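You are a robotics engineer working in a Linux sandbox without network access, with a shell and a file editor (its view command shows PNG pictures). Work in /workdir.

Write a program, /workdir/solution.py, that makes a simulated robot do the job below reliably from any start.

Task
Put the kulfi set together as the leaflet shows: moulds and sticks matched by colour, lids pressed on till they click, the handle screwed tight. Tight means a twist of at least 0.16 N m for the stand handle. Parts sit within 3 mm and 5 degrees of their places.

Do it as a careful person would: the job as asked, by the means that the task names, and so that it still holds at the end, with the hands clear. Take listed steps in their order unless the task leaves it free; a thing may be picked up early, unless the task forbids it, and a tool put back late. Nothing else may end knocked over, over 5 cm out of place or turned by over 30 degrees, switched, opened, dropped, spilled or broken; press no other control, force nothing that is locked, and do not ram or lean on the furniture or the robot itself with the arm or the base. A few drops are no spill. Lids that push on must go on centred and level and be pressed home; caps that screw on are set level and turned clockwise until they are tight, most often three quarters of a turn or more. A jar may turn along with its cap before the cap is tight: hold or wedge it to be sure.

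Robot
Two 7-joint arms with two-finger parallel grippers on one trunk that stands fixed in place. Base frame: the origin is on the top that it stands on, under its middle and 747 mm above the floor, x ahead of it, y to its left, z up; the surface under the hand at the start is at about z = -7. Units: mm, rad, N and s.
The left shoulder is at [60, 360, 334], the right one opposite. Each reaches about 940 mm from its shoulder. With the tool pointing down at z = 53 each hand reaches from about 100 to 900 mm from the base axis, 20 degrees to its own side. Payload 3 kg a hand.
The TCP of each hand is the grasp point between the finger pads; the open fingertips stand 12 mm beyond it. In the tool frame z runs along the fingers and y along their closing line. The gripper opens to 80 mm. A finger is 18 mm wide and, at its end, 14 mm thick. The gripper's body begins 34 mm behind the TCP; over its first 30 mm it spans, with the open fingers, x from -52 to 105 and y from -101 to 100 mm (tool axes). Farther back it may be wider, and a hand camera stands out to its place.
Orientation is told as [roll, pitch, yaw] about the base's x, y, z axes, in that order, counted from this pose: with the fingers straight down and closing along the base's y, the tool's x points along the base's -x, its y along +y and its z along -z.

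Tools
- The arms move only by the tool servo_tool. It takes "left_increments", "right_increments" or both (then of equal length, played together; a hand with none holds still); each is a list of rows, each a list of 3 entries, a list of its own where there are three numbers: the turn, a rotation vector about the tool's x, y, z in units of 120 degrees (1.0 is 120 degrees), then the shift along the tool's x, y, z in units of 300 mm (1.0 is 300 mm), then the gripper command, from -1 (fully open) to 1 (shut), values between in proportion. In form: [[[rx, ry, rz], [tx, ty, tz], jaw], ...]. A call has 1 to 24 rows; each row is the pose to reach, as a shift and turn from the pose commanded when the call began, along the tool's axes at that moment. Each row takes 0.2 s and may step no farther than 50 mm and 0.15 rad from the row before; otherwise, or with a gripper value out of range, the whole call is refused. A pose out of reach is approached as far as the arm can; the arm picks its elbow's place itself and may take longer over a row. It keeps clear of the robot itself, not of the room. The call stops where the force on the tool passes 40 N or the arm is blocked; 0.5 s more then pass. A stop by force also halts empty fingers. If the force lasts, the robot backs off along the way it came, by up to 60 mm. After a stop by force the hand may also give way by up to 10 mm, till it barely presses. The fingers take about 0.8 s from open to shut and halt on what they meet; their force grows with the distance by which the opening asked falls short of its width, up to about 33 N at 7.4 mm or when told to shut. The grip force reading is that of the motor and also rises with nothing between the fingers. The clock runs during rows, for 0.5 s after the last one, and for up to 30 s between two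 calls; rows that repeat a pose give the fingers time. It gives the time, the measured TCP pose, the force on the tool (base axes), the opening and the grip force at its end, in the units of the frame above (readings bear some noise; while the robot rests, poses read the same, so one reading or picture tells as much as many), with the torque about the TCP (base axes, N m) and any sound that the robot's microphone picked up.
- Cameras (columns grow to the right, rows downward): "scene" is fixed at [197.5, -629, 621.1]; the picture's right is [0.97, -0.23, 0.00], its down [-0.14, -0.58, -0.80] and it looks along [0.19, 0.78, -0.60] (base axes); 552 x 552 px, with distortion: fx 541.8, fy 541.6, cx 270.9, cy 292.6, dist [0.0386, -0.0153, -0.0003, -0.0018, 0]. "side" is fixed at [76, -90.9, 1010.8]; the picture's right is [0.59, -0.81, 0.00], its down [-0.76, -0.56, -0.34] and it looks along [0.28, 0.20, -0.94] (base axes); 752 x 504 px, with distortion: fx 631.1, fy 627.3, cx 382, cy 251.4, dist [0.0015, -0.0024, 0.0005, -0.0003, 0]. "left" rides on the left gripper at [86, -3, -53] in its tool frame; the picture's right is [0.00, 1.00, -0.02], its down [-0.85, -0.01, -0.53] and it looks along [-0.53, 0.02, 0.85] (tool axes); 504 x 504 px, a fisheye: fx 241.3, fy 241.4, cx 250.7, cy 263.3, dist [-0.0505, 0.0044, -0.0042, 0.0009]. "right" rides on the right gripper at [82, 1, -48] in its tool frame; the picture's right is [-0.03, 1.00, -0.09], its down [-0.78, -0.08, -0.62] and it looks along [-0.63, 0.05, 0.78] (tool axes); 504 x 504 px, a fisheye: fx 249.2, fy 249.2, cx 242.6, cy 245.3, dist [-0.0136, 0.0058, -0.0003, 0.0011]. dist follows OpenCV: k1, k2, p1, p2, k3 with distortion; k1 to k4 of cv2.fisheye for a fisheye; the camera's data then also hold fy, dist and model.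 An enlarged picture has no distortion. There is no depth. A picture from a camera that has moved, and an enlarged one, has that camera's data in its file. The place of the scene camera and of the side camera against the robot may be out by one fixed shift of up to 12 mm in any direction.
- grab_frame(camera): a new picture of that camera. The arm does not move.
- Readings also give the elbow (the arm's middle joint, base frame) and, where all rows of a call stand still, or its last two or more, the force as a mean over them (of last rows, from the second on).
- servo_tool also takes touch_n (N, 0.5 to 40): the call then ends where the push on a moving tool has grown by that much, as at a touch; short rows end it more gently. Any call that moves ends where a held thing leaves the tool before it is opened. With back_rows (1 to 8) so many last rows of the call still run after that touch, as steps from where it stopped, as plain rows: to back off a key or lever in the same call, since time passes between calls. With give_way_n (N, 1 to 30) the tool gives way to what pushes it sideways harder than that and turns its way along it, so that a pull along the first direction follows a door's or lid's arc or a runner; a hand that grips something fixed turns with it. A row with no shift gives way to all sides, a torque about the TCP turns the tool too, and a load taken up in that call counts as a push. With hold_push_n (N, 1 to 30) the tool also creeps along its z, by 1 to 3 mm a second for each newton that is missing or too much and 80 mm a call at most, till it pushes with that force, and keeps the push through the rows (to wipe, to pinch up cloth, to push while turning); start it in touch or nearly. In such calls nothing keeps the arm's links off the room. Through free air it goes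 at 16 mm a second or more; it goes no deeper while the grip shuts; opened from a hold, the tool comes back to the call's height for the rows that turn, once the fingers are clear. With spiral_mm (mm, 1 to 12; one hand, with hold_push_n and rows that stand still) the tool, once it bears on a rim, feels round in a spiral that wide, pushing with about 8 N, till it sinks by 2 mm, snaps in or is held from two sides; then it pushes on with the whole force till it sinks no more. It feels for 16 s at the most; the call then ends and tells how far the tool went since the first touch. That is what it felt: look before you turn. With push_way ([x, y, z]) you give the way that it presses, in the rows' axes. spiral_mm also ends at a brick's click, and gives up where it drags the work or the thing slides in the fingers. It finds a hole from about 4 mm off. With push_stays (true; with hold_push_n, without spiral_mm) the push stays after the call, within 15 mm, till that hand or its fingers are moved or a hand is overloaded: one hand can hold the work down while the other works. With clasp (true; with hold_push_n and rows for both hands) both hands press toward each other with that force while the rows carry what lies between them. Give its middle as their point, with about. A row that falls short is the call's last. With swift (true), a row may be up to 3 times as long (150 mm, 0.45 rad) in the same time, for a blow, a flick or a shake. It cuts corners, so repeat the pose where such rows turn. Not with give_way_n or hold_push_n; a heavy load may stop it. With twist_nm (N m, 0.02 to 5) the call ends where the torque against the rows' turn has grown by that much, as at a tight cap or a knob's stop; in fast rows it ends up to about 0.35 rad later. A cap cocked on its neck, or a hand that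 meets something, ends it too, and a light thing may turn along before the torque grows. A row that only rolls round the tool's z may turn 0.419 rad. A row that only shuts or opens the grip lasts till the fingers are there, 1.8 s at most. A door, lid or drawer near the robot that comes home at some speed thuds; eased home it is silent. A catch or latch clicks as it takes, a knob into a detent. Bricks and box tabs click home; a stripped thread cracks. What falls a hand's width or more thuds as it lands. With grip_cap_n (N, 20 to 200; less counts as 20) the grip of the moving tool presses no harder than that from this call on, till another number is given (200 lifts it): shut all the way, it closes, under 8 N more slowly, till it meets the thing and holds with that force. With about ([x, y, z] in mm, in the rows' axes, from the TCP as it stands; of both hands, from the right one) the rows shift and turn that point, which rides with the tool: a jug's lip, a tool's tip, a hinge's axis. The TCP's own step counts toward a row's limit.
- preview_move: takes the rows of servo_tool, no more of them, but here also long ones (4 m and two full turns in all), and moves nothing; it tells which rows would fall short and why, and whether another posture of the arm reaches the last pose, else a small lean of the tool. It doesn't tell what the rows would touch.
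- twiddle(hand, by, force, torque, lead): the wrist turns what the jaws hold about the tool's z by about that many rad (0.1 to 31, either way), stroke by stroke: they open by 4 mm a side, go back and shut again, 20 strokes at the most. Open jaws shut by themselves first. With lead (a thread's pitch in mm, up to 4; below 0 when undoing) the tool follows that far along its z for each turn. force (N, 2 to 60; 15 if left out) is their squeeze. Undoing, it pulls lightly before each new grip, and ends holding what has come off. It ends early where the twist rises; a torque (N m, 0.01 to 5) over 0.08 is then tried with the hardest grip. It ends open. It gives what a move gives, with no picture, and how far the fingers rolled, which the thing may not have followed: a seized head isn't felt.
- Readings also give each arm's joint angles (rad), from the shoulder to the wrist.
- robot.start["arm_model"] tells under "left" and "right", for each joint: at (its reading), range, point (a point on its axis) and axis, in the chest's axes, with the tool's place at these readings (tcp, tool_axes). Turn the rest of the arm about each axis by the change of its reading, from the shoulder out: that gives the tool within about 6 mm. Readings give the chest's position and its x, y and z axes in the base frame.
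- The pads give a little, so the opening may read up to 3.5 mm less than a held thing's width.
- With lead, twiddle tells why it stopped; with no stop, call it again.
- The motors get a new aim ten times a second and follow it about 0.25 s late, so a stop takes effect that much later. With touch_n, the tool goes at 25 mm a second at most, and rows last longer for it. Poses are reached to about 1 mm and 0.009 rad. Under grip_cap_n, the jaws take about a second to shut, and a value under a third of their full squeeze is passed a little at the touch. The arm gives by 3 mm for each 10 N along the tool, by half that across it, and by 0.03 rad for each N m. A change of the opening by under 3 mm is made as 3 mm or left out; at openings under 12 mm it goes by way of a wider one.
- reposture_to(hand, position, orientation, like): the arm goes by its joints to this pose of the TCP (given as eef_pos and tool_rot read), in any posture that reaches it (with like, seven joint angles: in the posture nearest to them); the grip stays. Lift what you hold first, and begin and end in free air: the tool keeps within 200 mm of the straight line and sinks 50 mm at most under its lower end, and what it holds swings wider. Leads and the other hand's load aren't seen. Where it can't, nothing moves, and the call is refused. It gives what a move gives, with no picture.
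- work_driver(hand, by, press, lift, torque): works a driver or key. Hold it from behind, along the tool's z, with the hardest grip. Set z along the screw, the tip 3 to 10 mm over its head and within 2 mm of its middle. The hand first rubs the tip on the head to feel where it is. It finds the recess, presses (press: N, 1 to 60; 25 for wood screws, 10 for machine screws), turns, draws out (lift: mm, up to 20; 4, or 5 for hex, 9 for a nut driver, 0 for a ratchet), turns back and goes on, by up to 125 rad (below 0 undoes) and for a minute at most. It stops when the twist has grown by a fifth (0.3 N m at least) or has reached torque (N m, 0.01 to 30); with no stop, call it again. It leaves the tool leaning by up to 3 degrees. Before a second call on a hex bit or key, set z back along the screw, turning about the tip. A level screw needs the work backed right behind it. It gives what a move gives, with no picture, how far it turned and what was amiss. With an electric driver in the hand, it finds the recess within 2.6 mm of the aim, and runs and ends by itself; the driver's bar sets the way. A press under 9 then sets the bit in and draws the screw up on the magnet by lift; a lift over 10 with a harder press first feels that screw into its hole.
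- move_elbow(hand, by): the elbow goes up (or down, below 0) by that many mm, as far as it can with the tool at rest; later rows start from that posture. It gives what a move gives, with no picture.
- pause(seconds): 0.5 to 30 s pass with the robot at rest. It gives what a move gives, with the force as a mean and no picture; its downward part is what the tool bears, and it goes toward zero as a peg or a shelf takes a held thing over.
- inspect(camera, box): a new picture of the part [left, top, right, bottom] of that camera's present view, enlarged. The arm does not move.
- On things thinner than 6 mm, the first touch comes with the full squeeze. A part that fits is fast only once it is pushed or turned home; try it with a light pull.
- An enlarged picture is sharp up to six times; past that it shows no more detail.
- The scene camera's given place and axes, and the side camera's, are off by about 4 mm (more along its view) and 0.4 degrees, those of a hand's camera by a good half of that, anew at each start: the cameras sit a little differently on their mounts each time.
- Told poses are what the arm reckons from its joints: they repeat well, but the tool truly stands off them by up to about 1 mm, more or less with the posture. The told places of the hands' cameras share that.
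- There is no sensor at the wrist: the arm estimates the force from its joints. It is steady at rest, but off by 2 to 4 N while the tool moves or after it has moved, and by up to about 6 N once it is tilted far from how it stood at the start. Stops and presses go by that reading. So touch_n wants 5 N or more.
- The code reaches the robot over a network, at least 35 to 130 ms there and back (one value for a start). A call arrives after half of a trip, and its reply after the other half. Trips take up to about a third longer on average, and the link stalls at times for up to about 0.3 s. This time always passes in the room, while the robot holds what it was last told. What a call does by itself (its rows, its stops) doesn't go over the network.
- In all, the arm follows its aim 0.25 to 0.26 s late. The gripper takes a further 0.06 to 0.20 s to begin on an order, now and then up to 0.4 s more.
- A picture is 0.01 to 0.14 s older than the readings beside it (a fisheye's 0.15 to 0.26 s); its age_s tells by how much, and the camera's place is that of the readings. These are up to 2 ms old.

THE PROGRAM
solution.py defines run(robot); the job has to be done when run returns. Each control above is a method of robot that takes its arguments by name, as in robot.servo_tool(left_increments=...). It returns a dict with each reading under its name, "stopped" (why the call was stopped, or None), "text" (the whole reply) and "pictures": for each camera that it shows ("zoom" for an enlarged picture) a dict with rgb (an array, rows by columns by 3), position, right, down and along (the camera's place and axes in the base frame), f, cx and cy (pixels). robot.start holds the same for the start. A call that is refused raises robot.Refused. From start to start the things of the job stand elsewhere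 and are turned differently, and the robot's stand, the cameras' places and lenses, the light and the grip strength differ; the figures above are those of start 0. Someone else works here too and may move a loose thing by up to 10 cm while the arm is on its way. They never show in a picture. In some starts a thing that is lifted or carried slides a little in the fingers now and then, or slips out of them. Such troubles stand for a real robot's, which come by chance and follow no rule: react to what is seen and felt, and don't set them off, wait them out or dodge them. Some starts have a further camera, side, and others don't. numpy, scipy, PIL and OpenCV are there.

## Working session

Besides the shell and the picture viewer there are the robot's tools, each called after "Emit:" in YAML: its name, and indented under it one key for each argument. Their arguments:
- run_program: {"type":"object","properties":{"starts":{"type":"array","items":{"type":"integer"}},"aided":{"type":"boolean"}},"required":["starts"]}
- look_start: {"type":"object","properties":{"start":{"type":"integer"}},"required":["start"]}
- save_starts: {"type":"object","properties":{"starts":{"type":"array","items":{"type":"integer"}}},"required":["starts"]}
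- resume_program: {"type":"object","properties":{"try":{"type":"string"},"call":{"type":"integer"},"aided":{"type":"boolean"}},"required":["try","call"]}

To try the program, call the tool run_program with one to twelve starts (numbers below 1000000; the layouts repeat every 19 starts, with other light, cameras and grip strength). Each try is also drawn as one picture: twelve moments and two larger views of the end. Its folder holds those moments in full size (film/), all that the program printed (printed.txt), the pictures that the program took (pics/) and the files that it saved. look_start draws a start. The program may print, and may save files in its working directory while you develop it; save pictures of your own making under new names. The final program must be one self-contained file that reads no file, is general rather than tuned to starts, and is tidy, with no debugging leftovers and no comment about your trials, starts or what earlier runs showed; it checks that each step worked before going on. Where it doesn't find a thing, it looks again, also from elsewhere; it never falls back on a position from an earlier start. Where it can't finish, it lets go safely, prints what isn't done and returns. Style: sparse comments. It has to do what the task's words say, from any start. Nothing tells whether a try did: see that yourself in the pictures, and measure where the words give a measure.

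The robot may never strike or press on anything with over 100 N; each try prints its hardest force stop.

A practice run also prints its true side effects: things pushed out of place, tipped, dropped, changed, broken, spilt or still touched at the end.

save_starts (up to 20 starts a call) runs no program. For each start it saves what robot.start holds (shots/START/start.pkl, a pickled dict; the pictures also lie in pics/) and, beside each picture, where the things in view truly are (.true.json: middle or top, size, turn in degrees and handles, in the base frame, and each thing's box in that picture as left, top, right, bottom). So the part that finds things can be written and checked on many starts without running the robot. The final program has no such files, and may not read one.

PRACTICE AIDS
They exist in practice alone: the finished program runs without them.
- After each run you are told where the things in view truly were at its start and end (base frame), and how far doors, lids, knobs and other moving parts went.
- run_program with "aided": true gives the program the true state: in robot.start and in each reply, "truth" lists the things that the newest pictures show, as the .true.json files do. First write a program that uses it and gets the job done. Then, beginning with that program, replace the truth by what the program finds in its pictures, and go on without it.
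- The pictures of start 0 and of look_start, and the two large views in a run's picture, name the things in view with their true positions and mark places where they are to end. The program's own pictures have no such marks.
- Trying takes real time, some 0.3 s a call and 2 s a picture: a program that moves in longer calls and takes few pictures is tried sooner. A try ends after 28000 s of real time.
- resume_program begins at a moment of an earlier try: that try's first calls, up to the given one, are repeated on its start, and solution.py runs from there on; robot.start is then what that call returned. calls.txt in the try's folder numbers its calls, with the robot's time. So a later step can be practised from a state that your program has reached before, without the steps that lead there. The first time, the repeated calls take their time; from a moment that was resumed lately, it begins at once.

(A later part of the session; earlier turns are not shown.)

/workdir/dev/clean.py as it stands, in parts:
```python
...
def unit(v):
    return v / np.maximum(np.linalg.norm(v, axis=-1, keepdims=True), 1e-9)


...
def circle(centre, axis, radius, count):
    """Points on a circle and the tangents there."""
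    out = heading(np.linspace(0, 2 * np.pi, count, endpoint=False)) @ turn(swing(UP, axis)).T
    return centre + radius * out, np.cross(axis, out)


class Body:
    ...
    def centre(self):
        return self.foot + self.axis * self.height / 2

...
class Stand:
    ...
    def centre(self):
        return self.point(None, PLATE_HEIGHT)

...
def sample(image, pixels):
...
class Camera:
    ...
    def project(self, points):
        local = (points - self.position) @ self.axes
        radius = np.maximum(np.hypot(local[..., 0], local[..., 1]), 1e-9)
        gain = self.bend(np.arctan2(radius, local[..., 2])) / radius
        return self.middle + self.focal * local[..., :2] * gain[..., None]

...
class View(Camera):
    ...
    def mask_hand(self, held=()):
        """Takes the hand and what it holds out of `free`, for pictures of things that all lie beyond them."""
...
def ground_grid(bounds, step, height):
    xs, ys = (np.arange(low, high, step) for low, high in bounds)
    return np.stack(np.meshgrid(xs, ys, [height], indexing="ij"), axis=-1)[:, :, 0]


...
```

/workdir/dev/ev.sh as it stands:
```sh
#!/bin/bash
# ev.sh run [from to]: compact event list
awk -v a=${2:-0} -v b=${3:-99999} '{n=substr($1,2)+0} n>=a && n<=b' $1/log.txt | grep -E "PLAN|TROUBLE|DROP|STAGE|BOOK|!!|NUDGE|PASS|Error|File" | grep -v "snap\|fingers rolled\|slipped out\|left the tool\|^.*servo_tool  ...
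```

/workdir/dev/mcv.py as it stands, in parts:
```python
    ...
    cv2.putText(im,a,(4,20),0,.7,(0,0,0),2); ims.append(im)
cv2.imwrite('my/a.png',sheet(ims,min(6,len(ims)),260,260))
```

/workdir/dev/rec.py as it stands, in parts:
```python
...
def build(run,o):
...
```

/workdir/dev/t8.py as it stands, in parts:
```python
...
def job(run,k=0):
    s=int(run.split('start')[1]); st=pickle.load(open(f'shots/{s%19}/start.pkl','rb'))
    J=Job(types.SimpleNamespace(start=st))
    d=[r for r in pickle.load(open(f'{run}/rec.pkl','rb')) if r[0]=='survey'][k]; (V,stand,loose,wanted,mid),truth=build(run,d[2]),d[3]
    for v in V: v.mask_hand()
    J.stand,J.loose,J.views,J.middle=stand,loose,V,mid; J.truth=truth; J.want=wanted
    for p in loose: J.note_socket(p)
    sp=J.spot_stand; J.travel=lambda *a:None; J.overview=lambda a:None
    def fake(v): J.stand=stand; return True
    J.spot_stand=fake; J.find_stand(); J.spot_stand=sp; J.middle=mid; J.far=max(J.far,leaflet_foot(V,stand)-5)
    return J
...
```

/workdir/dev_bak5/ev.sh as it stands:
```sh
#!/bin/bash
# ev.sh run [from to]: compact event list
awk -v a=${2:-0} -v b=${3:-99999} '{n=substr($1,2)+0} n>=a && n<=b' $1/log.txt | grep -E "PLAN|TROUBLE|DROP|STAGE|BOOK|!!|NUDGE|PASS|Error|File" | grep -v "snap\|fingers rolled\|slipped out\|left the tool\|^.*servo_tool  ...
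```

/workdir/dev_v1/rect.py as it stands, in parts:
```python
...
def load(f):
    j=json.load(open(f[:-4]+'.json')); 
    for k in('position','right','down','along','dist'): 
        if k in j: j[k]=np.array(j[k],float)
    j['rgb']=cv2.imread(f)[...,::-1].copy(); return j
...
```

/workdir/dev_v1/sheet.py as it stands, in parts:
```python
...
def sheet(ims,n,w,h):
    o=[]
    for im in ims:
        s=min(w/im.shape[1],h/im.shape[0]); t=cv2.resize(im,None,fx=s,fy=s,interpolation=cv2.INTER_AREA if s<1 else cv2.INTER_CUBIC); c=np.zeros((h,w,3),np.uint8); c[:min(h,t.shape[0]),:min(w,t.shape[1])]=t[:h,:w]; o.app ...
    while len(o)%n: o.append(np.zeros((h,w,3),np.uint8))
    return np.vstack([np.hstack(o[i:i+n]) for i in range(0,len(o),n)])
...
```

Emit:
run_program:
  starts: [100,101,102,103,104,105,109,110]
  aided: true

```text
start 100: the program ran to its end; ended at 3270 s after 1931 calls; force stops 0; side effects: none; picture: runs/018_start100/film.png
truly, at the start (base frame, mm): kulfi stand middle [344.0, 122.0, 41.0], turned -79.0 degrees; yellow kulfi mould middle [200.0, 494.0, 44.0], turned -131.0 degrees; yellow kulfi stick middle [437.0, -87.0, 59.0], turned -91.0 degrees; green kulfi mould middle [333.0, 401.0, 44.0], turned 39.0 degrees; green kulfi stick middle [439.0, -171.0, 59.0], turned -91.0 degrees; pink kulfi mould middle [236.0, 395.0, 44.0], turned -34.0 degrees; pink kulfi stick middle [438.0, -46.0, 59.0], turned -91.0 degrees; yellow kulfi mould middle [317.0, 308.0, 44.0], turned 80.0 degrees; yellow kulfi stick middle [436.0, -212.0, 59.0], turned -91.0 degrees; green kulfi mould middle [289.0, 470.0, 44.0], turned -45.0 degrees; green kulfi stick middle [436.0, -255.0, 59.0], turned -91.0 degrees; pink kulfi mould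 middle [226.0, 287.0, 44.0], turned 78.0 degrees; pink kulfi stick middle [438.0, -128.0, 59.0], turned -91.0 degrees; stand handle middle [394.0, 371.0, 49.0], turned -118.0 degrees; mould lid middle [361.0, -163.0, 12.0], turned 86.0 degrees; mould lid middle [263.0, -40.0, 12.0], turned -12.0 degrees
truly, at the end (base frame, mm): kulfi stand middle [344.0, 123.0, 41.0], turned -80.0 degrees; yellow kulfi mould middle [334.0, 183.0, 48.0], turned -100.0 degrees; yellow kulfi stick middle [355.0, 64.0, 79.0], turned -88.0 degrees; green kulfi mould middle [402.0, 103.0, 48.0], turned -28.0 degrees; green kulfi stick middle [288.0, 145.0, 79.0], turned -13.0 degrees; pink kulfi mould middle [391.0, 162.0, 48.0], turned -52.0 degrees; pink kulfi stick middle [298.0, 84.0, 79.0], turned 57.0 degrees; yellow kulfi mould middle [355.0, 64.0, 48.0], turned -36.0 degrees; yellow kulfi stick middle [448.0, 137.0, 8.0], turned -1.0 degrees; green kulfi mould middle [288.0, 144.0, 48.0], turned 98.0 degrees; green kulfi stick middle [401.0, 103.0, 79.0], turned -37.0 degrees; pink kulfi mould middle [298.0, 84.0, 48.0], turned -49.0 degrees; pink kulfi stick middle [390.0, 161.0, 79.0], turned -79.0 degrees; stand handle middle [344.0, 123.0, 116.0], turned 104.0 degrees; mould lid middle [298.0, 84.0, 88.0], turned -115.0 degrees; mould lid middle [355.0, 64.0, 88.0], turned 4.0 degrees
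Not done: yellow stick.
calls 1931 time 3269.9

start 101: the program ran to its end; ended at 1804 s after 1061 calls; force stops 0; side effects: none; picture: runs/018_start101/film.png
truly, at the start (base frame, mm): kulfi stand middle [358.0, -22.0, 37.0], turned -97.0 degrees; yellow kulfi mould middle [274.0, -391.0, 40.0], turned 89.0 degrees; yellow kulfi stick middle [463.0, 355.0, 58.0], turned -86.0 degrees; green kulfi mould middle [342.0, -410.0, 40.0], turned 87.0 degrees; green kulfi stick middle [470.0, 262.0, 58.0], turned -86.0 degrees; pink kulfi mould middle [297.0, -217.0, 40.0], turned 127.0 degrees; pink kulfi stick middle [460.0, 402.0, 58.0], turned -86.0 degrees; yellow kulfi mould middle [362.0, -193.0, 40.0], turned -107.0 degrees; yellow kulfi stick middle [473.0, 215.0, 58.0], turned -86.0 degrees; green kulfi mould middle [258.0, -327.0, 40.0], turned -10.0 degrees; green kulfi stick middle [476.0, 168.0, 58.0], turned -86.0 degrees; pink kulfi mould middle [331.0, -278.0, 40.0], turned -117.0 degrees; pink kulfi stick middle [467.0, 309.0, 58.0], turned -86.0 degrees; stand handle middle [455.0, -342.0, 45.0], turned -118.0 degrees; mould lid middle [377.0, 276.0, 4.0], turned -3.0 degrees; mould lid middle [249.0, 353.0, 4.0], turned -169.0 degrees
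truly, at the end (base frame, mm): kulfi stand middle [358.0, -22.0, 37.0], turned -97.0 degrees; yellow kulfi mould middle [350.0, -90.0, 44.0], turned 104.0 degrees; yellow kulfi stick middle [462.0, 356.0, 58.0], turned -86.0 degrees; green kulfi mould middle [412.0, -63.0, 44.0], turned 103.0 degrees; green kulfi stick middle [469.0, 262.0, 58.0], turned -86.0 degrees; pink kulfi mould middle [295.0, -50.0, 44.0], turned 172.0 degrees; pink kulfi stick middle [459.0, 403.0, 58.0], turned -86.0 degrees; yellow kulfi mould middle [367.0, 45.0, 44.0], turned -91.0 degrees; yellow kulfi stick middle [472.0, 216.0, 58.0], turned -86.0 degrees; green kulfi mould middle [303.0, 18.0, 44.0], turned 103.0 degrees; green kulfi stick middle [475.0, 169.0, 58.0], turned -86.0 degrees; pink kulfi mould middle [420.0, 4.0, 44.0], turned 154.0 degrees; pink kulfi stick middle [466.0, 309.0, 58.0], turned -86.0 degrees; stand handle middle [358.0, -22.0, 121.0], turned 129.0 degrees; mould lid middle [412.0, -63.0, 91.0], turned 5.0 degrees; mould lid middle [367.0, 45.0, 90.0], turned 41.0 degrees
 choose
    best = min(best, *(self.best_shove(planner, part) for part in parts), key=COST)
  File "solution.py", line 1479, in <genexpr>
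    best = min(best, *(self.best_shove(planner, part) for part in parts), key=COST)
                       ~~~~~~~~~~~~~~~^^^^^^^^^^^^^^^
  File "solution.py", line 1456, in best_shove
    for shove in sorted(planner.shoves(part), key=COST):
                 ~~~~~~^^^^^^^^^^^^^^^^^^^^^^^^^^^^^^^^
  File "solution.py", line 1128, in shoves
    places = behind[part.contains(behind, 15)][-1] - 4 * UP - np.outer(gap, way) - FINGERTIP * axes[:, :, 2]
             ~~~~~~~~~~~~~~~~~~~~~~~~~~~~~~~~~^^^^
IndexError: index -1 is out of bounds for axis 0 with size 0

calls 1061 time 1804.1

start 102: the program ran to its end; ended at 2256 s after 1269 calls; force stops 0; side effects: none; picture: runs/018_start102/film.png
truly, at the start (base frame, mm): kulfi stand middle [386.0, 187.0, 43.0], turned -101.0 degrees; yellow kulfi mould middle [391.0, 540.0, 46.0], turned 178.0 degrees; yellow kulfi stick middle [455.0, -30.0, 63.0], turned -92.0 degrees; green kulfi mould middle [373.0, 349.0, 46.0], turned 119.0 degrees; green kulfi stick middle [450.0, -121.0, 63.0], turned -92.0 degrees; pink kulfi mould middle [417.0, 451.0, 46.0], turned -107.0 degrees; pink kulfi stick middle [456.0, 15.0, 63.0], turned -92.0 degrees; yellow kulfi mould middle [293.0, 344.0, 46.0], turned -110.0 degrees; yellow kulfi stick middle [449.0, -166.0, 63.0], turned -92.0 degrees; green kulfi mould middle [309.0, 412.0, 46.0], turned -69.0 degrees; green kulfi stick middle [447.0, -213.0, 63.0], turned -92.0 degrees; pink kulfi mould middle [317.0, 552.0, 46.0], turned -89.0 degrees; pink kulfi stick middle [453.0, -74.0, 63.0], turned -92.0 degrees; stand handle middle [460.0, 393.0, 51.0], turned -85.0 degrees; mould lid middle [390.0, -85.0, 11.0], turned -65.0 degrees; mould lid middle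 [252.0, 4.0, 11.0], turned -39.0 degrees
truly, at the end (base frame, mm): kulfi stand middle [387.0, 186.0, 43.0], turned -102.0 degrees; yellow kulfi mould middle [373.0, 121.0, 50.0], turned 88.0 degrees; yellow kulfi stick middle [455.0, -30.0, 63.0], turned -92.0 degrees; green kulfi mould middle [435.0, 141.0, 50.0], turned 119.0 degrees; green kulfi stick middle [450.0, -121.0, 63.0], turned -92.0 degrees; pink kulfi mould middle [322.0, 165.0, 50.0], turned 44.0 degrees; pink kulfi stick middle [456.0, 15.0, 63.0], turned -92.0 degrees; yellow kulfi mould middle [400.0, 251.0, 50.0], turned -37.0 degrees; yellow kulfi stick middle [449.0, -166.0, 63.0], turned -92.0 degrees; green kulfi mould middle [337.0, 231.0, 50.0], turned -30.0 degrees; green kulfi stick middle [447.0, -213.0, 63.0], turned -92.0 degrees; pink kulfi mould middle [449.0, 207.0, 50.0], turned -65.0 degrees; pink kulfi stick middle [453.0, -74.0, 63.0], turned -92.0 degrees; stand handle middle [387.0, 186.0, 125.0], turned -152.0 degrees; mould lid middle [322.0, 165.0, 94.0], turned 116.0 degrees; mould lid middle [449.0, 207.0, 94.0], turned -48.0 degrees
Not done: white lid, white lid, pink stick, yellow stick, green stick, pink stick, yellow stick, green stick.
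calls 1269 time 2256.2

start 103: the program ran to its end; ended at 3804 s after 1883 calls; force stops 0; side effects: none; picture: runs/018_start103/film.png
truly, at the start (base frame, mm): kulfi stand middle [338.0, 164.0, 43.0], turned -103.0 degrees; yellow kulfi mould middle [372.0, 440.0, 46.0], turned -113.0 degrees; yellow kulfi stick middle [458.0, -45.0, 63.0], turned -89.0 degrees; green kulfi mould middle [304.0, 569.0, 46.0], turned 165.0 degrees; green kulfi stick middle [456.0, -135.0, 63.0], turned -89.0 degrees; pink kulfi mould middle [430.0, 520.0, 46.0], turned -21.0 degrees; pink kulfi stick middle [456.0, 0.0, 63.0], turned -89.0 degrees; yellow kulfi mould middle [305.0, 467.0, 46.0], turned 15.0 degrees; yellow kulfi stick middle [459.0, -181.0, 63.0], turned -89.0 degrees; green kulfi mould middle [360.0, 351.0, 46.0], turned 44.0 degrees; green kulfi stick middle [460.0, -227.0, 63.0], turned -89.0 degrees; pink kulfi mould middle [264.0, 362.0, 46.0], turned 76.0 degrees; pink kulfi stick middle [457.0, -88.0, 63.0], turned -89.0 degrees; stand handle middle [456.0, 379.0, 51.0], turned 148.0 degrees; mould lid middle [360.0, -95.0, 11.0], turned 160.0 degrees; mould lid middle [250.0, -32.0, 11.0], turned -68.0 degrees
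truly, at the end (base frame, mm): kulfi stand middle [338.0, 164.0, 43.0], turned -103.0 degrees; yellow kulfi mould middle [432.0, 354.0, 20.0], turned 40.0 degrees; yellow kulfi stick middle [458.0, -45.0, 63.0], turned -89.0 degrees; green kulfi mould middle [321.0, 585.0, 46.0], turned 166.0 degrees; green kulfi stick middle [456.0, -135.0, 63.0], turned -89.0 degrees; pink kulfi mould middle [448.0, 539.0, 46.0], turned -20.0 degrees; pink kulfi stick middle [456.0, 0.0, 63.0], turned -89.0 degrees; yellow kulfi mould middle [324.0, 483.0, 46.0], turned 16.0 degrees; yellow kulfi stick middle [459.0, -181.0, 63.0], turned -89.0 degrees; green kulfi mould middle [380.0, 369.0, 46.0], turned 45.0 degrees; green kulfi stick middle [460.0, -227.0, 63.0], turned -89.0 degrees; pink kulfi mould middle [285.0, 378.0, 46.0], turned 77.0 degrees; pink kulfi stick middle [457.0, -88.0, 63.0], turned -89.0 degrees; stand handle middle [547.0, 524.0, 17.0], turned 165.0 degrees; mould lid middle [360.0, -95.0, 11.0], turned 160.0 degrees; mould lid middle [250.0, -32.0, 11.0], turned -68.0 degrees
Not done: blue handle, pink mould, yellow mould, green mould, pink mould, yellow mould, green mould, white lid, white lid, white lid, white lid, white lid, white lid, pink stick, yellow stick, green stick, pink stick, yellow stick, green stick.
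calls 1883 time 3804.0

start 104: the program ran to its end; ended at 4899 s after 2820 calls; force stops 0; side effects: none; picture: runs/018_start104/film.png
truly, at the start (base frame, mm): kulfi stand middle [363.0, 182.0, 43.0], turned -85.0 degrees; yellow kulfi mould middle [400.0, 576.0, 46.0], turned 39.0 degrees; yellow kulfi stick middle [443.0, -37.0, 63.0], turned -88.0 degrees; green kulfi mould middle [272.0, 498.0, 46.0], turned -31.0 degrees; green kulfi stick middle [449.0, -127.0, 63.0], turned -88.0 degrees; pink kulfi mould middle [303.0, 571.0, 46.0], turned -135.0 degrees; pink kulfi stick middle [442.0, 7.0, 63.0], turned -88.0 degrees; yellow kulfi mould middle [284.0, 383.0, 46.0], turned 90.0 degrees; yellow kulfi stick middle [448.0, -171.0, 63.0], turned -88.0 degrees; green kulfi mould middle [373.0, 458.0, 46.0], turned 114.0 degrees; green kulfi stick middle [452.0, -217.0, 63.0], turned -88.0 degrees; pink kulfi mould middle [367.0, 389.0, 46.0], turned -138.0 degrees; pink kulfi stick middle [446.0, -80.0, 63.0], turned -88.0 degrees; stand handle middle [471.0, 406.0, 51.0], turned -96.0 degrees; mould lid middle [350.0, -121.0, 12.0], turned -9.0 degrees; mould lid middle [243.0, -5.0, 12.0], turned 104.0 degrees
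truly, at the end (base frame, mm): kulfi stand middle [362.0, 182.0, 43.0], turned -87.0 degrees; yellow kulfi mould middle [365.0, 117.0, 50.0], turned -35.0 degrees; yellow kulfi stick middle [365.0, 116.0, 84.0], turned -90.0 degrees; green kulfi mould middle [304.0, 211.0, 50.0], turned 16.0 degrees; green kulfi stick middle [446.0, 25.0, 12.0], turned 17.0 degrees; pink kulfi mould middle [306.0, 147.0, 50.0], turned 68.0 degrees; pink kulfi stick middle [400.0, 199.0, 62.0], turned -104.0 degrees; yellow kulfi mould middle [358.0, 246.0, 50.0], turned 174.0 degrees; yellow kulfi stick middle [359.0, 246.0, 84.0], turned -49.0 degrees; green kulfi mould middle [420.0, 152.0, 50.0], turned 92.0 degrees; green kulfi stick middle [384.0, 129.0, 62.0], turned 44.0 degrees; pink kulfi mould middle [416.0, 218.0, 50.0], turned -71.0 degrees; pink kulfi stick middle [306.0, 146.0, 84.0], turned 50.0 degrees; stand handle middle [362.0, 182.0, 124.0], turned 100.0 degrees; mould lid middle [304.0, 211.0, 94.0], turned 81.0 degrees; mould lid middle [416.0, 218.0, 94.0], turned -101.0 degrees
Not done: pink stick, green stick, green stick.
calls 2820 time 4899.1

start 105: the program ran to its end; ended at 3768 s after 2300 calls; force stops 1, the hardest at 40 N; side effects: none; picture: runs/018_start105/film.png
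truly, at the start (base frame, mm): kulfi stand middle [319.0, 206.0, 42.0], turned -100.0 degrees; yellow kulfi mould middle [218.0, 426.0, 45.0], turned -51.0 degrees; yellow kulfi stick middle [461.0, 3.0, 63.0], turned -88.0 degrees; green kulfi mould middle [240.0, 594.0, 45.0], turned 37.0 degrees; green kulfi stick middle [464.0, -92.0, 63.0], turned -88.0 degrees; pink kulfi mould middle [310.0, 519.0, 45.0], turned 117.0 degrees; pink kulfi stick middle [459.0, 50.0, 63.0], turned -88.0 degrees; yellow kulfi mould middle [297.0, 449.0, 45.0], turned -11.0 degrees; yellow kulfi stick middle [466.0, -139.0, 63.0], turned -88.0 degrees; green kulfi mould middle [219.0, 529.0, 45.0], turned 75.0 degrees; green kulfi stick middle [468.0, -186.0, 63.0], turned -88.0 degrees; pink kulfi mould middle [326.0, 592.0, 45.0], turned -72.0 degrees; pink kulfi stick middle [462.0, -44.0, 63.0], turned -88.0 degrees; stand handle middle [411.0, 473.0, 50.0], turned -106.0 degrees; mould lid middle [329.0, -63.0, 9.0], turned 37.0 degrees; mould lid middle [239.0, 2.0, 9.0], turned 152.0 degrees
truly, at the end (base frame, mm): kulfi stand middle [319.0, 206.0, 42.0], turned -100.0 degrees; yellow kulfi mould middle [330.0, 274.0, 49.0], turned 2.0 degrees; yellow kulfi stick middle [330.0, 273.0, 85.0], turned -82.0 degrees; green kulfi mould middle [266.0, 249.0, 49.0], turned 15.0 degrees; green kulfi stick middle [373.0, 161.0, 84.0], turned -52.0 degrees; pink kulfi mould middle [255.0, 181.0, 49.0], turned -4.0 degrees; pink kulfi stick middle [382.0, 229.0, 84.0], turned -133.0 degrees; yellow kulfi mould middle [308.0, 137.0, 49.0], turned -103.0 degrees; yellow kulfi stick middle [308.0, 137.0, 84.0], turned -166.0 degrees; green kulfi mould middle [372.0, 162.0,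 49.0], turned -30.0 degrees; green kulfi stick middle [266.0, 249.0, 84.0], turned 64.0 degrees; pink kulfi mould middle [383.0, 230.0, 49.0], turned -47.0 degrees; pink kulfi stick middle [319.0, 178.0, 62.0], turned -62.0 degrees; stand handle middle [319.0, 206.0, 127.0], turned -97.0 degrees; mould lid middle [383.0, 230.0, 95.0], turned 48.0 degrees; mould lid middle [330.0, 274.0, 95.0], turned 138.0 degrees
Not done: pink stick.
calls 2300 time 3767.6

start 109: the program ran to its end; ended at 2933 s after 1765 calls; force stops 0; side effects: none; picture: runs/018_start109/film.png
truly, at the start (base frame, mm): kulfi stand middle [305.0, 163.0, 38.0], turned -81.0 degrees; yellow kulfi mould middle [360.0, 347.0, 41.0], turned -11.0 degrees; yellow kulfi stick middle [439.0, -12.0, 56.0], turned -79.0 degrees; green kulfi mould middle [301.0, 520.0, 41.0], turned 154.0 degrees; green kulfi stick middle [453.0, -93.0, 56.0], turned -79.0 degrees; pink kulfi mould middle [267.0, 353.0, 41.0], turned 146.0 degrees; pink kulfi stick middle [430.0, 28.0, 56.0], turned -79.0 degrees; yellow kulfi mould middle [264.0, 428.0, 41.0], turned 137.0 degrees; yellow kulfi stick middle [461.0, -132.0, 56.0], turned -79.0 degrees; green kulfi mould middle [396.0, 510.0, 41.0], turned 99.0 degrees; green kulfi stick middle [467.0, -173.0, 56.0], turned -79.0 degrees; pink kulfi mould middle [368.0, 432.0, 41.0], turned 157.0 degrees; pink kulfi stick middle [445.0, -53.0, 56.0], turned -79.0 degrees; stand handle middle [455.0, 367.0, 46.0], turned -133.0 degrees; mould lid middle [366.0, -86.0, 9.0], turned -90.0 degrees; mould lid middle [263.0, -38.0, 9.0], turned -95.0 degrees
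truly, at the end (base frame, mm): kulfi stand middle [304.0, 163.0, 38.0], turned -88.0 degrees; yellow kulfi mould middle [306.0, 103.0, 44.0], turned -56.0 degrees; yellow kulfi stick middle [439.0, -12.0, 56.0], turned -79.0 degrees; green kulfi mould middle [252.0, 191.0, 44.0], turned -147.0 degrees; green kulfi stick middle [453.0, -93.0, 56.0], turned -79.0 degrees; pink kulfi mould middle [254.0, 132.0, 44.0], turned -28.0 degrees; pink kulfi stick middle [430.0, 28.0, 56.0], turned -79.0 degrees; yellow kulfi mould middle [302.0, 224.0, 44.0], turned 122.0 degrees; yellow kulfi stick middle [461.0, -132.0, 56.0], turned -79.0 degrees; green kulfi mould middle [356.0, 135.0, 44.0], turned 16.0 degrees; green kulfi stick middle [467.0, -173.0, 56.0], turned -79.0 degrees; pink kulfi mould middle [355.0, 194.0, 44.0], turned 127.0 degrees; pink kulfi stick middle [445.0, -53.0, 56.0], turned -79.0 degrees; stand handle middle [304.0, 163.0, 112.0], turned 58.0 degrees; mould lid middle [366.0, -86.0, 9.0], turned -90.0 degrees; mould lid middle [302.0, 224.0, 85.0], turned -86.0 degrees
Not done: yellow mould, white lid, white lid, white lid, white lid, white lid, white lid, pink stick, yellow stick, green stick, pink stick, yellow stick, green stick.
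calls 1765 time 2933.2

start 110: the program ran to its end; ended at 2146 s after 1203 calls; force stops 0; side effects: none; picture: runs/018_start110/film.png
truly, at the start (base frame, mm): kulfi stand middle [353.0, 187.0, 43.0], turned -178.0 degrees; yellow kulfi mould middle [317.0, 482.0, 46.0], turned -57.0 degrees; yellow kulfi stick middle [476.0, -3.0, 63.0], turned -81.0 degrees; green kulfi mould middle [365.0, 392.0, 46.0], turned -140.0 degrees; green kulfi stick middle [490.0, -92.0, 63.0], turned -81.0 degrees; pink kulfi mould middle [223.0, 566.0, 46.0], turned 0.0 degrees; pink kulfi stick middle [469.0, 41.0, 63.0], turned -81.0 degrees; yellow kulfi mould middle [257.0, 463.0, 46.0], turned -30.0 degrees; yellow kulfi stick middle [497.0, -137.0, 63.0], turned -81.0 degrees; green kulfi mould middle [311.0, 569.0, 46.0], turned 142.0 degrees; green kulfi stick middle [504.0, -181.0, 63.0], turned -81.0 degrees; pink kulfi mould middle [255.0, 394.0, 46.0], turned 57.0 degrees; pink kulfi stick middle [483.0, -48.0, 63.0], turned -81.0 degrees; stand handle middle [429.0, 478.0, 51.0], turned 147.0 degrees; mould lid middle [397.0, -100.0, 12.0], turned 45.0 degrees; mould lid middle [286.0, -28.0, 12.0], turned -99.0 degrees
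truly, at the end (base frame, mm): kulfi stand middle [352.0, 187.0, 43.0], turned -179.0 degrees; yellow kulfi mould middle [418.0, 188.0, 50.0], turned -89.0 degrees; yellow kulfi stick middle [476.0, -3.0, 63.0], turned -81.0 degrees; green kulfi mould middle [320.0, 131.0, 50.0], turned 137.0 degrees; green kulfi stick middle [490.0, -92.0, 63.0], turned -81.0 degrees; pink kulfi mould middle [385.0, 131.0, 50.0], turned -64.0 degrees; pink kulfi stick middle [469.0, 41.0, 63.0], turned -81.0 degrees; yellow kulfi mould middle [286.0, 186.0, 50.0], turned -166.0 degrees; yellow kulfi stick middle [497.0, -137.0, 63.0], turned -81.0 degrees; green kulfi mould middle [385.0, 244.0, 50.0], turned 119.0 degrees; green kulfi stick middle [504.0, -181.0, 63.0], turned -81.0 degrees; pink kulfi mould middle [319.0, 243.0, 50.0], turned -78.0 degrees; pink kulfi stick middle [483.0, -48.0, 63.0], turned -81.0 degrees; stand handle middle [352.0, 187.0, 124.0], turned -22.0 degrees; mould lid middle [418.0, 188.0, 94.0], turned 35.0 degrees; mould lid middle [319.0, 243.0, 94.0], turned 1.0 degrees
Not done: white lid, white lid, yellow stick, green stick, pink stick, yellow stick, green stick, pink stick.
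calls 1203 time 2145.8
```

```bash
cd /workdir; for s in 103 109; do echo "== $s"; W=100 dev/ev.sh runs/018_start$s | grep -v "home$" | head -42; done
```

```text
== 103
127 PLAN blue-handle [454 378 2] left lean0 cost0.1/0.0
199 BOOK blue-handle loose [121 222 -66] tilt81
199 PLAN blue-handle [464 473 9] az0.15 left SHOVE[ 6 104 0 ] cost35.4/1.6
265 BOOK blue-handle loose [131 304 -63] tilt85
265 PLAN blue-handle [472 435 12] az0.09 left SHOVE[ 5 -44 0 ] cost54.7/2.7
332 BOOK blue-handle loose [147 277 -62] tilt85
332 PLAN blue-handle [492 409 13] az0.08 left SHOVE[ 10 -43 0 ] cost52.7/4.9
398 BOOK blue-handle loose [143 250 -62] tilt85
398 PLAN blue-handle [487 440 13 ] az0.08 left SHOVE[11 43 0 ] cost54.8/0.9
464 BOOK blue-handle loose [148 273 -62] tilt85
464 PLAN blue-handle [493 463 13 ] az0.08 left SHOVE[10 38 0 ] cost60.1/1.0
529 BOOK blue-handle loose [156 301 -62] tilt85
529 PLAN blue-handle [508 436 12] az0.08 left SHOVE[ 19 -34 0 ] cost76.3/7.8
588 !! reposture_to [[0.775, -0.005, 0.03, 2.162, -0.002, 0.984, 0.01], [-0.042, -0.353, -0.216, 2.5
601 BOOK blue-handle loose [152 293 -62] tilt85
601 PLAN blue-handle [516 508 13] az0.08 left SHOVE[33 67 0 ] cost40.3/3.1
652 !! reposture_to [[0.803, -0.007, 0.002, 2.162, -0.003, 0.988, 0.007], [-0.026, -0.361, -0.232, 2
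673 BOOK blue-handle loose [177 341 -63] tilt85
673 PLAN blue-handle [532 479 12] az0.08 left SHOVE[ 27 -36 0] cost59.5/2.8
742 BOOK blue-handle loose [180 330 -62] tilt85
742 PLAN blue-handle [532 466 12] az0.08 left SHOVE[ 23 -38 0 ] cost58.9/3.6
811 BOOK blue-handle loose [180 325 -63 ] tilt85
811 PLAN blue-handle [542 470 12] az0.08 left SHOVE[ 32 -24 0] cost61.8/4.4
864 !! reposture_to [[0.794, -0.009, 0.01, 2.164, 0.003, 0.984, 0.003], [-0.113, -0.354, -0.145, 2.5
883 BOOK blue-handle loose [196 314 -62] tilt85
883 TROUBLE no handle can be reached
926 !! reposture_to [[0.81, -0.009, -0.005, 2.166, -0.003, 0.981, 0.01], [-0.126, -0.351, -0.133, 2.
945 BOOK blue-handle loose [196 314 -63 ] tilt85
945 TROUBLE no handle can be reached
988 !! reposture_to [[0.843, -0.009, -0.04, 2.166, 0.003, 0.979, 0.003], [-0.134, -0.353, -0.127, 2.
1007 BOOK blue-handle loose [196 315 -62] tilt85
1007 TROUBLE no handle can be reached
1050 !! reposture_to [[0.843, -0.01, -0.037, 2.168, 0.002, 0.979, 0.005], [-0.138, -0.351, -0.122, 2
1069 BOOK blue-handle loose [196 314 -62] tilt85
1069 TROUBLE no handle can be reached
1112 !! reposture_to [[0.836, -0.009, -0.031, 2.166, 0.0, 0.979, 0.002], [-0.143, -0.351, -0.117, 2.
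1131 BOOK blue-handle loose [196 314 -62] tilt85
1131 TROUBLE no handle can be reached
1174 !! reposture_to [[0.84, -0.009, -0.037, 2.166, 0.003, 0.984, 0.002], [-0.182, -0.349, -0.079, 2
1195 BOOK blue-handle loose [196 314 -63] tilt85
1195 TROUBLE no handle can be reached
1238 !! reposture_to [[0.784, -0.007, 0.023, 2.166, -0.002, 0.983, 0.005], [-0.171, -0.347, -0.091, 
== 109
126 PLAN blue-handle [453 366 1] left lean0 cost1.3/0.0
163 PLAN yellow-mould [359 346 1] left lean12 cost0.8/0.2
197 PLAN pink-mould [367 430 1] left lean12 cost0.8/0.2
229 PLAN pink-mould [266 351 1] right lean36 cost2.7/1.8
252  ['right (row 22: the arm would meet the other arm; short by 5 mm and 0.07 rad)', [-0.278, -0.37
253 TROUBLE the right arm did not get there (out of reach)
349 PLAN yellow-mould [263 427 1] left lean36 cost3.8/0.6
386 PLAN green-mould [395 508 1] left lean0 cost4.6/0.0
418 PLAN green-mould [300 519 1] left lean12 cost10.8/0.4
439 STAGE green-mould [232 -87 -0]
448 PLAN green-mould [231 -87 -0] right lean24 cost6.2/0.4
458 !! reposture_to [[-0.374, -0.365, -0.321, 2.524, -0.138, 0.97, -0.592], [1.408, -0.01, -0.604, 2
491 PLAN white-lid [262 -40 1] right lean0 cost0.4/0.0
510 DROP white-lid [302 223 196]
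532 !! reposture_to [[-0.374, -0.365, -0.321, 2.524, -0.138, 0.97, -0.592], [1.518, -0.009, -0.71, 2
556 PLAN white-lid [334 -28 1] right lean0 cost0.4/0.0
564 !! reposture_to [[-0.36, -0.363, -0.335, 2.522, -0.141, 0.97, -0.593], [1.484, -0.007, -0.677, 2
591 TROUBLE the yellow-mould is not where it was
656 !! reposture_to [[-0.417, -0.361, -0.279, 2.525, -0.115, 0.969, -0.611], [1.482, -0.005, -0.677,
671 TROUBLE no further mould is to be seen
812 !! reposture_to [[-0.565, -0.351, -0.138, 2.529, -0.052, 0.962, -0.668], [1.51, -0.007, -0.703, 
968 !! reposture_to [[-0.703, -0.347, 0.0, 2.527, -0.002, 0.965, -0], [1.58, -0.01, -0.773, 2.166, -
999 !! reposture_to [[-0.703, -0.347, -0.002, 2.527, -0.002, 0.965, -0], [1.536, -0.01, -0.73, 2.166
1014 !! reposture_to [[-0.703, -0.347, -0.002, 2.527, -0.002, 0.965, -0], [1.508, -0.009, -0.703, 2.
1065 !! reposture_to [[-0.763, -0.347, 0.058, 2.527, 0.021, 0.962, -0.721], [1.433, -0.009, -0.627, 
1074 !! reposture_to [[-0.763, -0.347, 0.058, 2.527, 0.019, 0.962, -0.721], [1.339, -0.003, -0.532, 
1089 TROUBLE no further mould is to be seen
1150 !! reposture_to [[-0.82, -0.353, 0.113, 2.531, 0.044, 0.96, -0.742], [1.325, -0.007, -0.518, 2.
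1231 !! reposture_to [[-0.894, -0.353, 0.182, 2.525, 0.079, 0.965, -0.764], [1.319, -0.005, -0.515, 
1293 !! reposture_to [[-0.22, -0.016, 1.023, 2.164, 0.012, 0.983, -0.003], [0.709, -0.581, -0.918, 2
1316 !! reposture_to [[-0.894, -0.351, 0.182, 2.524, 0.079, 0.967, -0.771], [1.316, -0.007, -0.51, 2
1336 TROUBLE no further mould is to be seen
1378 !! reposture_to [[-0.211, -0.012, 1.012, 2.164, 0.017, 0.984, -0.009], [0.705, -0.572, -0.913, 
1401 !! reposture_to [[-0.89, -0.356, 0.18, 2.531, 0.077, 0.96, -0.768], [1.302, -0.009, -0.496, 2.1
1421 TROUBLE no further mould is to be seen
1463 !! reposture_to [[-0.216, -0.012, 1.019, 2.164, 0.012, 0.984, -0.002], [0.695, -0.562, -0.901, 
1486 !! reposture_to [[-0.895, -0.353, 0.185, 2.525, 0.075, 0.965, -0.764], [1.279, -0.007, -0.475, 
1506 TROUBLE no further mould is to be seen
1548 !! reposture_to [[-0.211, -0.016, 1.012, 2.164, 0.017, 0.984, -0.012], [0.674, -0.557, -0.887, 
1571 !! reposture_to [[-0.885, -0.354, 0.176, 2.527, 0.072, 0.965, -0.761], [1.264, -0.009, -0.456, 
1591 TROUBLE no further mould is to be seen
1633 !! reposture_to [[-0.201, -0.01, 1.004, 2.161, 0.01, 0.988, 0], [0.661, -0.543, -0.874, 2.503, 
```

```bash
cd /workdir && sed -i 's/| grep -v "snap/| grep -v "reposture_to\\|snap/' dev/ev.sh && awk '{n=substr($1,2)+0} n>=505 && n<=672' runs/018_start109/log.txt | grep -v "fit locate_held\|feel\|reposture" | cut -c1-230; for s in 101 102 110; do echo "== $s"; W=100 dev/ev.sh runs/018_start$s | grep -v "home$" | sed -n '/lid/,$p' | head -30; done
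```

```text
[507 850s]   width 12.8 q [1.34, 0.34, -0.2, 2.7, 0.58, 0.12, -0.47]
[510 858s] DROP white lid [302.4 223.1 196.5]
[511 859s]   !! servo_tool  ['heard: thud']
[517 863s] TROUBLE the white lid slipped out of the fingers
[556 910s]   refined white lid 6 0.81(0.87)[ 304. -359.   21.]t119 0.80(0.93)[ 269. -378.   26.]t57 0.77(0.87)[ 310. -327.   29.]t70
[556 910s]   refined yellow stick 6 0.63(0.81)[ 458. -133.   94.]t174 0.57(0.67)[ 478. -145.   48.]t40 0.53(0.63)[ 453. -124.   96.]t150
[556 910s]   refined green stick 6 0.55(0.58)[448. -93.  94.]t167 0.52(0.54)[570. 285.  26.]t62 0.52(0.62)[443. -91.  94.]t153
[556 910s] SURVEY 6 views 12 of 12 cpu15 stand [303.6 162.4  -2.4] | wl275,-129 wl334,-29 wl346,-156 wl365,-88 wl273,-218 ps428,27 ps444,-55 ys437,-13 gs465,-174 wl323,-384 ys458,-130 gs452,-93
[556 910s] PLAN white lid [334.3 -28.8   1.6] az1.00 right lean0 w14.0 cost0.4/0.0 cpu3
[571 952s]   fit locate white lid q0.95 d[ 0.8  1.5 -0.6] tilt0.0/0.0
[575 959s]   fit locate white lid q0.94 d[ 0.1 -0.  -0.6] tilt0.0/0.0
[579 964s]   width 12.8 q [1.3, 0.42, -0.31, 2.55, 0.58, 0.22, -0.34]
[586 974s]   fit locate_stand stand q0.90 d[0.5 0.5 0. ] yaw-0.0 err[ 0.1 -0.1] tt0
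[586 974s]  SEAT white lid 1 q [1.6, 0.44, -0.46, 1.88, 0.25, 0.87, -0.16]
[591 979s]   fit locate yellow mould q0.28 d[-0.8 -5.6 -0.6] tilt0.1/0.1 err[-0.7 -7.1 -0.8] tt0
[591 979s] TROUBLE the yellow mould is not where it was
[624 1016s]   refined yellow mould 6 0.45(0.70)[302. 224.  41.]t7 0.38(0.48)[302. 234.  49.]t146 0.35(0.43)[308. 232.  43.]t141
[624 1016s]   refined white lid 6 0.78(0.89)[ 330. -361.   27.]t58 0.75(0.85)[ 277. -356.   26.]t122 0.73(0.85)[ 322. -375.   20.]t21
[624 1016s]   refined yellow stick 6 0.58(0.71)[ 459. -134.   95.]t174 0.49(0.71)[291. 230.  40.]t39 0.47(0.69)[312. 229.  42.]t39
[624 1016s]   refined green stick 6 0.61(0.71)[567. 271.  30.]t55 0.55(0.66)[540. 233.  64.]t132 0.52(0.61)[ 460. -168.   91.]t151
[671 1085s]   refined yellow mould 14 0.47(0.70)[303. 223.  33.]t1
[671 1085s]   refined white lid 14 0.88(0.94)[301. 223.  85.]t1 0.79(0.93)[302. 223.  83.]t166 0.78(1.00)[ 276. -215.   17.]t54
[671 1085s] SURVEY 14 views 11 of 12 cpu47 stand [303.3 162.4  -2.4] | wl271,-217 wl274,-129 wl346,-157 wl363,-89 ps428,26 ps444,-54 ys438,-13 ys459,-132 gs452,-93 gs466,-175 wl293,-357
[671 1085s] TROUBLE no further mould is to be seen
== 101
385 PLAN white-lid [246 178 -5] right lean0 cost0.4/0.0
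402 DROP white-lid [246 180 213]
439 PLAN white-lid [277 153 -5] right lean0 cost0.4/0.0
478 PLAN white-lid [365 191 -5] left lean0 cost0.5/0.1
517 PLAN white-lid [375 273 -5] left lean0 cost1.0/0.5
539 DROP white-lid [411 -63 212]
584 PLAN white-lid [325 370 -5] left lean24 cost5.4/0.4
611 STAGE white-lid [344 172 -7]
622 PLAN white-lid [343 171 -6] right lean0 cost0.5/0.0
642 DROP white-lid [341 172 60]
679 PLAN white-lid [345 170 -5] right lean0 cost0.5/0.0
718 PLAN white-lid [ 266 -530 -5] right lean36 cost6.0/0.8
726 TROUBLE the white-lid is not where it was
761 PLAN white-lid [250 258 -5] left lean36 cost6.5/0.6
783 STAGE white-lid [298 166 -7]
792 PLAN white-lid [298 166 -6] right lean0 cost0.7/0.0
837 PLAN white-lid [246 350 -5] left lean36 cost7.9/1.1
864 STAGE white-lid [364 230 -7]
875 PLAN white-lid [363 230 -6] left lean0 cost1.6/0.3
919 TROUBLE no lid can be reached
1061 BOOK white-lid loose [-109 -510 -59 ] tilt103 
 File "solution.py", line 1851, in run
 File "solution.py", line 1753, in run
 File "solution.py", line 1739, in run
 File "solution.py", line 1704, in assemble
 File "solution.py", line 1815, in g
 File "solution.py", line 1479, in choose
 File "solution.py", line 1479, in <genexpr>
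 File "solution.py", line 1456, in best_shove
 File "solution.py", line 1128, in shoves
== 102
385 PLAN white-lid [249 0 2] right lean0 cost0.4/0.0
425 PLAN white-lid [259 -71 2] left lean0 cost0.5/0.0
469 PLAN white-lid [354 -20 2] right lean0 cost0.5/0.0
509 PLAN white-lid [ 331 -161 2] left lean0 cost0.5/0.0
534 DROP white-lid [ 334 -159 214]
571 PLAN white-lid [ 258 -212 2] left lean0 cost1.8/0.5
594 DROP white-lid [ 260 -212 216]
631 PLAN white-lid [350 -5 2] right lean0 cost0.6/0.1
648 DROP white-lid [352 -7 216]
685 PLAN white-lid [387 -87 2] right lean0 cost2.0/1.3
724 PLAN white-lid [ 249 -330 2] right lean36 cost7.1/1.6
732 TROUBLE the white-lid is not where it was
767 BOOK white-lid loose [-119 -441 -66] tilt74 
767 TROUBLE no lid can be reached
824 BOOK white-lid loose [-118 -467 -46] tilt139 
924 BOOK white-lid loose [-101 -492 -52] tilt136 
990 BOOK white-lid loose [-118 -440 -65] tilt74 
1089 BOOK white-lid loose [ -78 -429 -52] tilt106 
1089 PLAN white-lid [ 322 -311 32] az-0.27 left SHOVE[44 -4 0 ] cost67.9/2.0
1133 TROUBLE no lid can be reached
== 110
379 PLAN white-lid [ 395 -101 4] right lean0 cost0.5/0.0
418 PLAN white-lid [ 402 -169 4] right lean0 cost0.5/0.0
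435 DROP white-lid [ 402 -166 214]
472 PLAN white-lid [283 -29 4] right lean0 cost0.6/0.0
515 PLAN white-lid [ 294 -104 4] right lean0 cost0.9/0.1
551 PLAN white-lid [375 18 4] left lean0 cost1.0/0.4
574 DROP white-lid [376 19 215]
611 PLAN white-lid [ 269 -213 4] left lean0 cost1.8/0.6
633 DROP white-lid [ 270 -211 214]
669 PLAN white-lid [506 382 4] left lean0 cost1.6/0.3
680 TROUBLE the white-lid is not where it was
714 TROUBLE no lid can be reached
780 PLAN white-lid [ 306 -346 4] right lean36 cost6.1/0.6
788 TROUBLE the white-lid is not where it was
846 BOOK white-lid loose [-0 -1 1] tilt0 
846 PLAN white-lid [384 131 87] right lean0 cost1.5/0.7
868 TROUBLE no lid can be reached
```

```bash
cd /workdir && export OMP_NUM_THREADS=1 && cat > dev/ov.py <<'EOF'
# ov.py run:k ... mosaic of the table from the survey views, with found parts
from t8 import *
ims=[]
for a in sys.argv[1:]:
    run,k=a.split(':'); run='runs/'+run.replace('_','_start')
    d=[r for r in pickle.load(open(f'{run}/rec.pkl','rb')) if r[0]=='survey'][int(k)]; V,stand,loose,_,mid=build(run,d[2])
    grid=ground_grid(((90,680),(mid[1]-660,mid[1]+660)),1,mid[2]+10); best=np.full(grid.shape[:2],-1.); im=np.zeros(grid.shape,np.float32)
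    for v in V:
        v.mask_hand(); u=v.project(grid); w=unit(v.position-grid)[...,2]*sample(v.free,u); m=w>best; best[m]=w[m]; im[m]=(sample(v.rgb,u)*110/np.median(v.rgb))[m]
    im=np.clip(im,0,255).astype(np.uint8)[...,::-1].copy()
    for p in loose: cv2.circle(im,(int(p.centre[1]-grid[0,0,1]),int(p.centre[0]-90)),34,(0,0,255) if p.kind=='lid' else (0,255,0),2 if p.kind=='lid' else 1)
    im=im[::-1,::-1].copy(); cv2.putText(im,a,(6,34),0,1.2,(0,255,255),2); ims.append(im)
cv2.imwrite('my/a.png',sheet(ims,min(2,len(ims)),784,350))
EOF
python dev/ov.py 018_101:-1 018_102:-1 018_110:4 018_109:2
```

```text
(no output)
```

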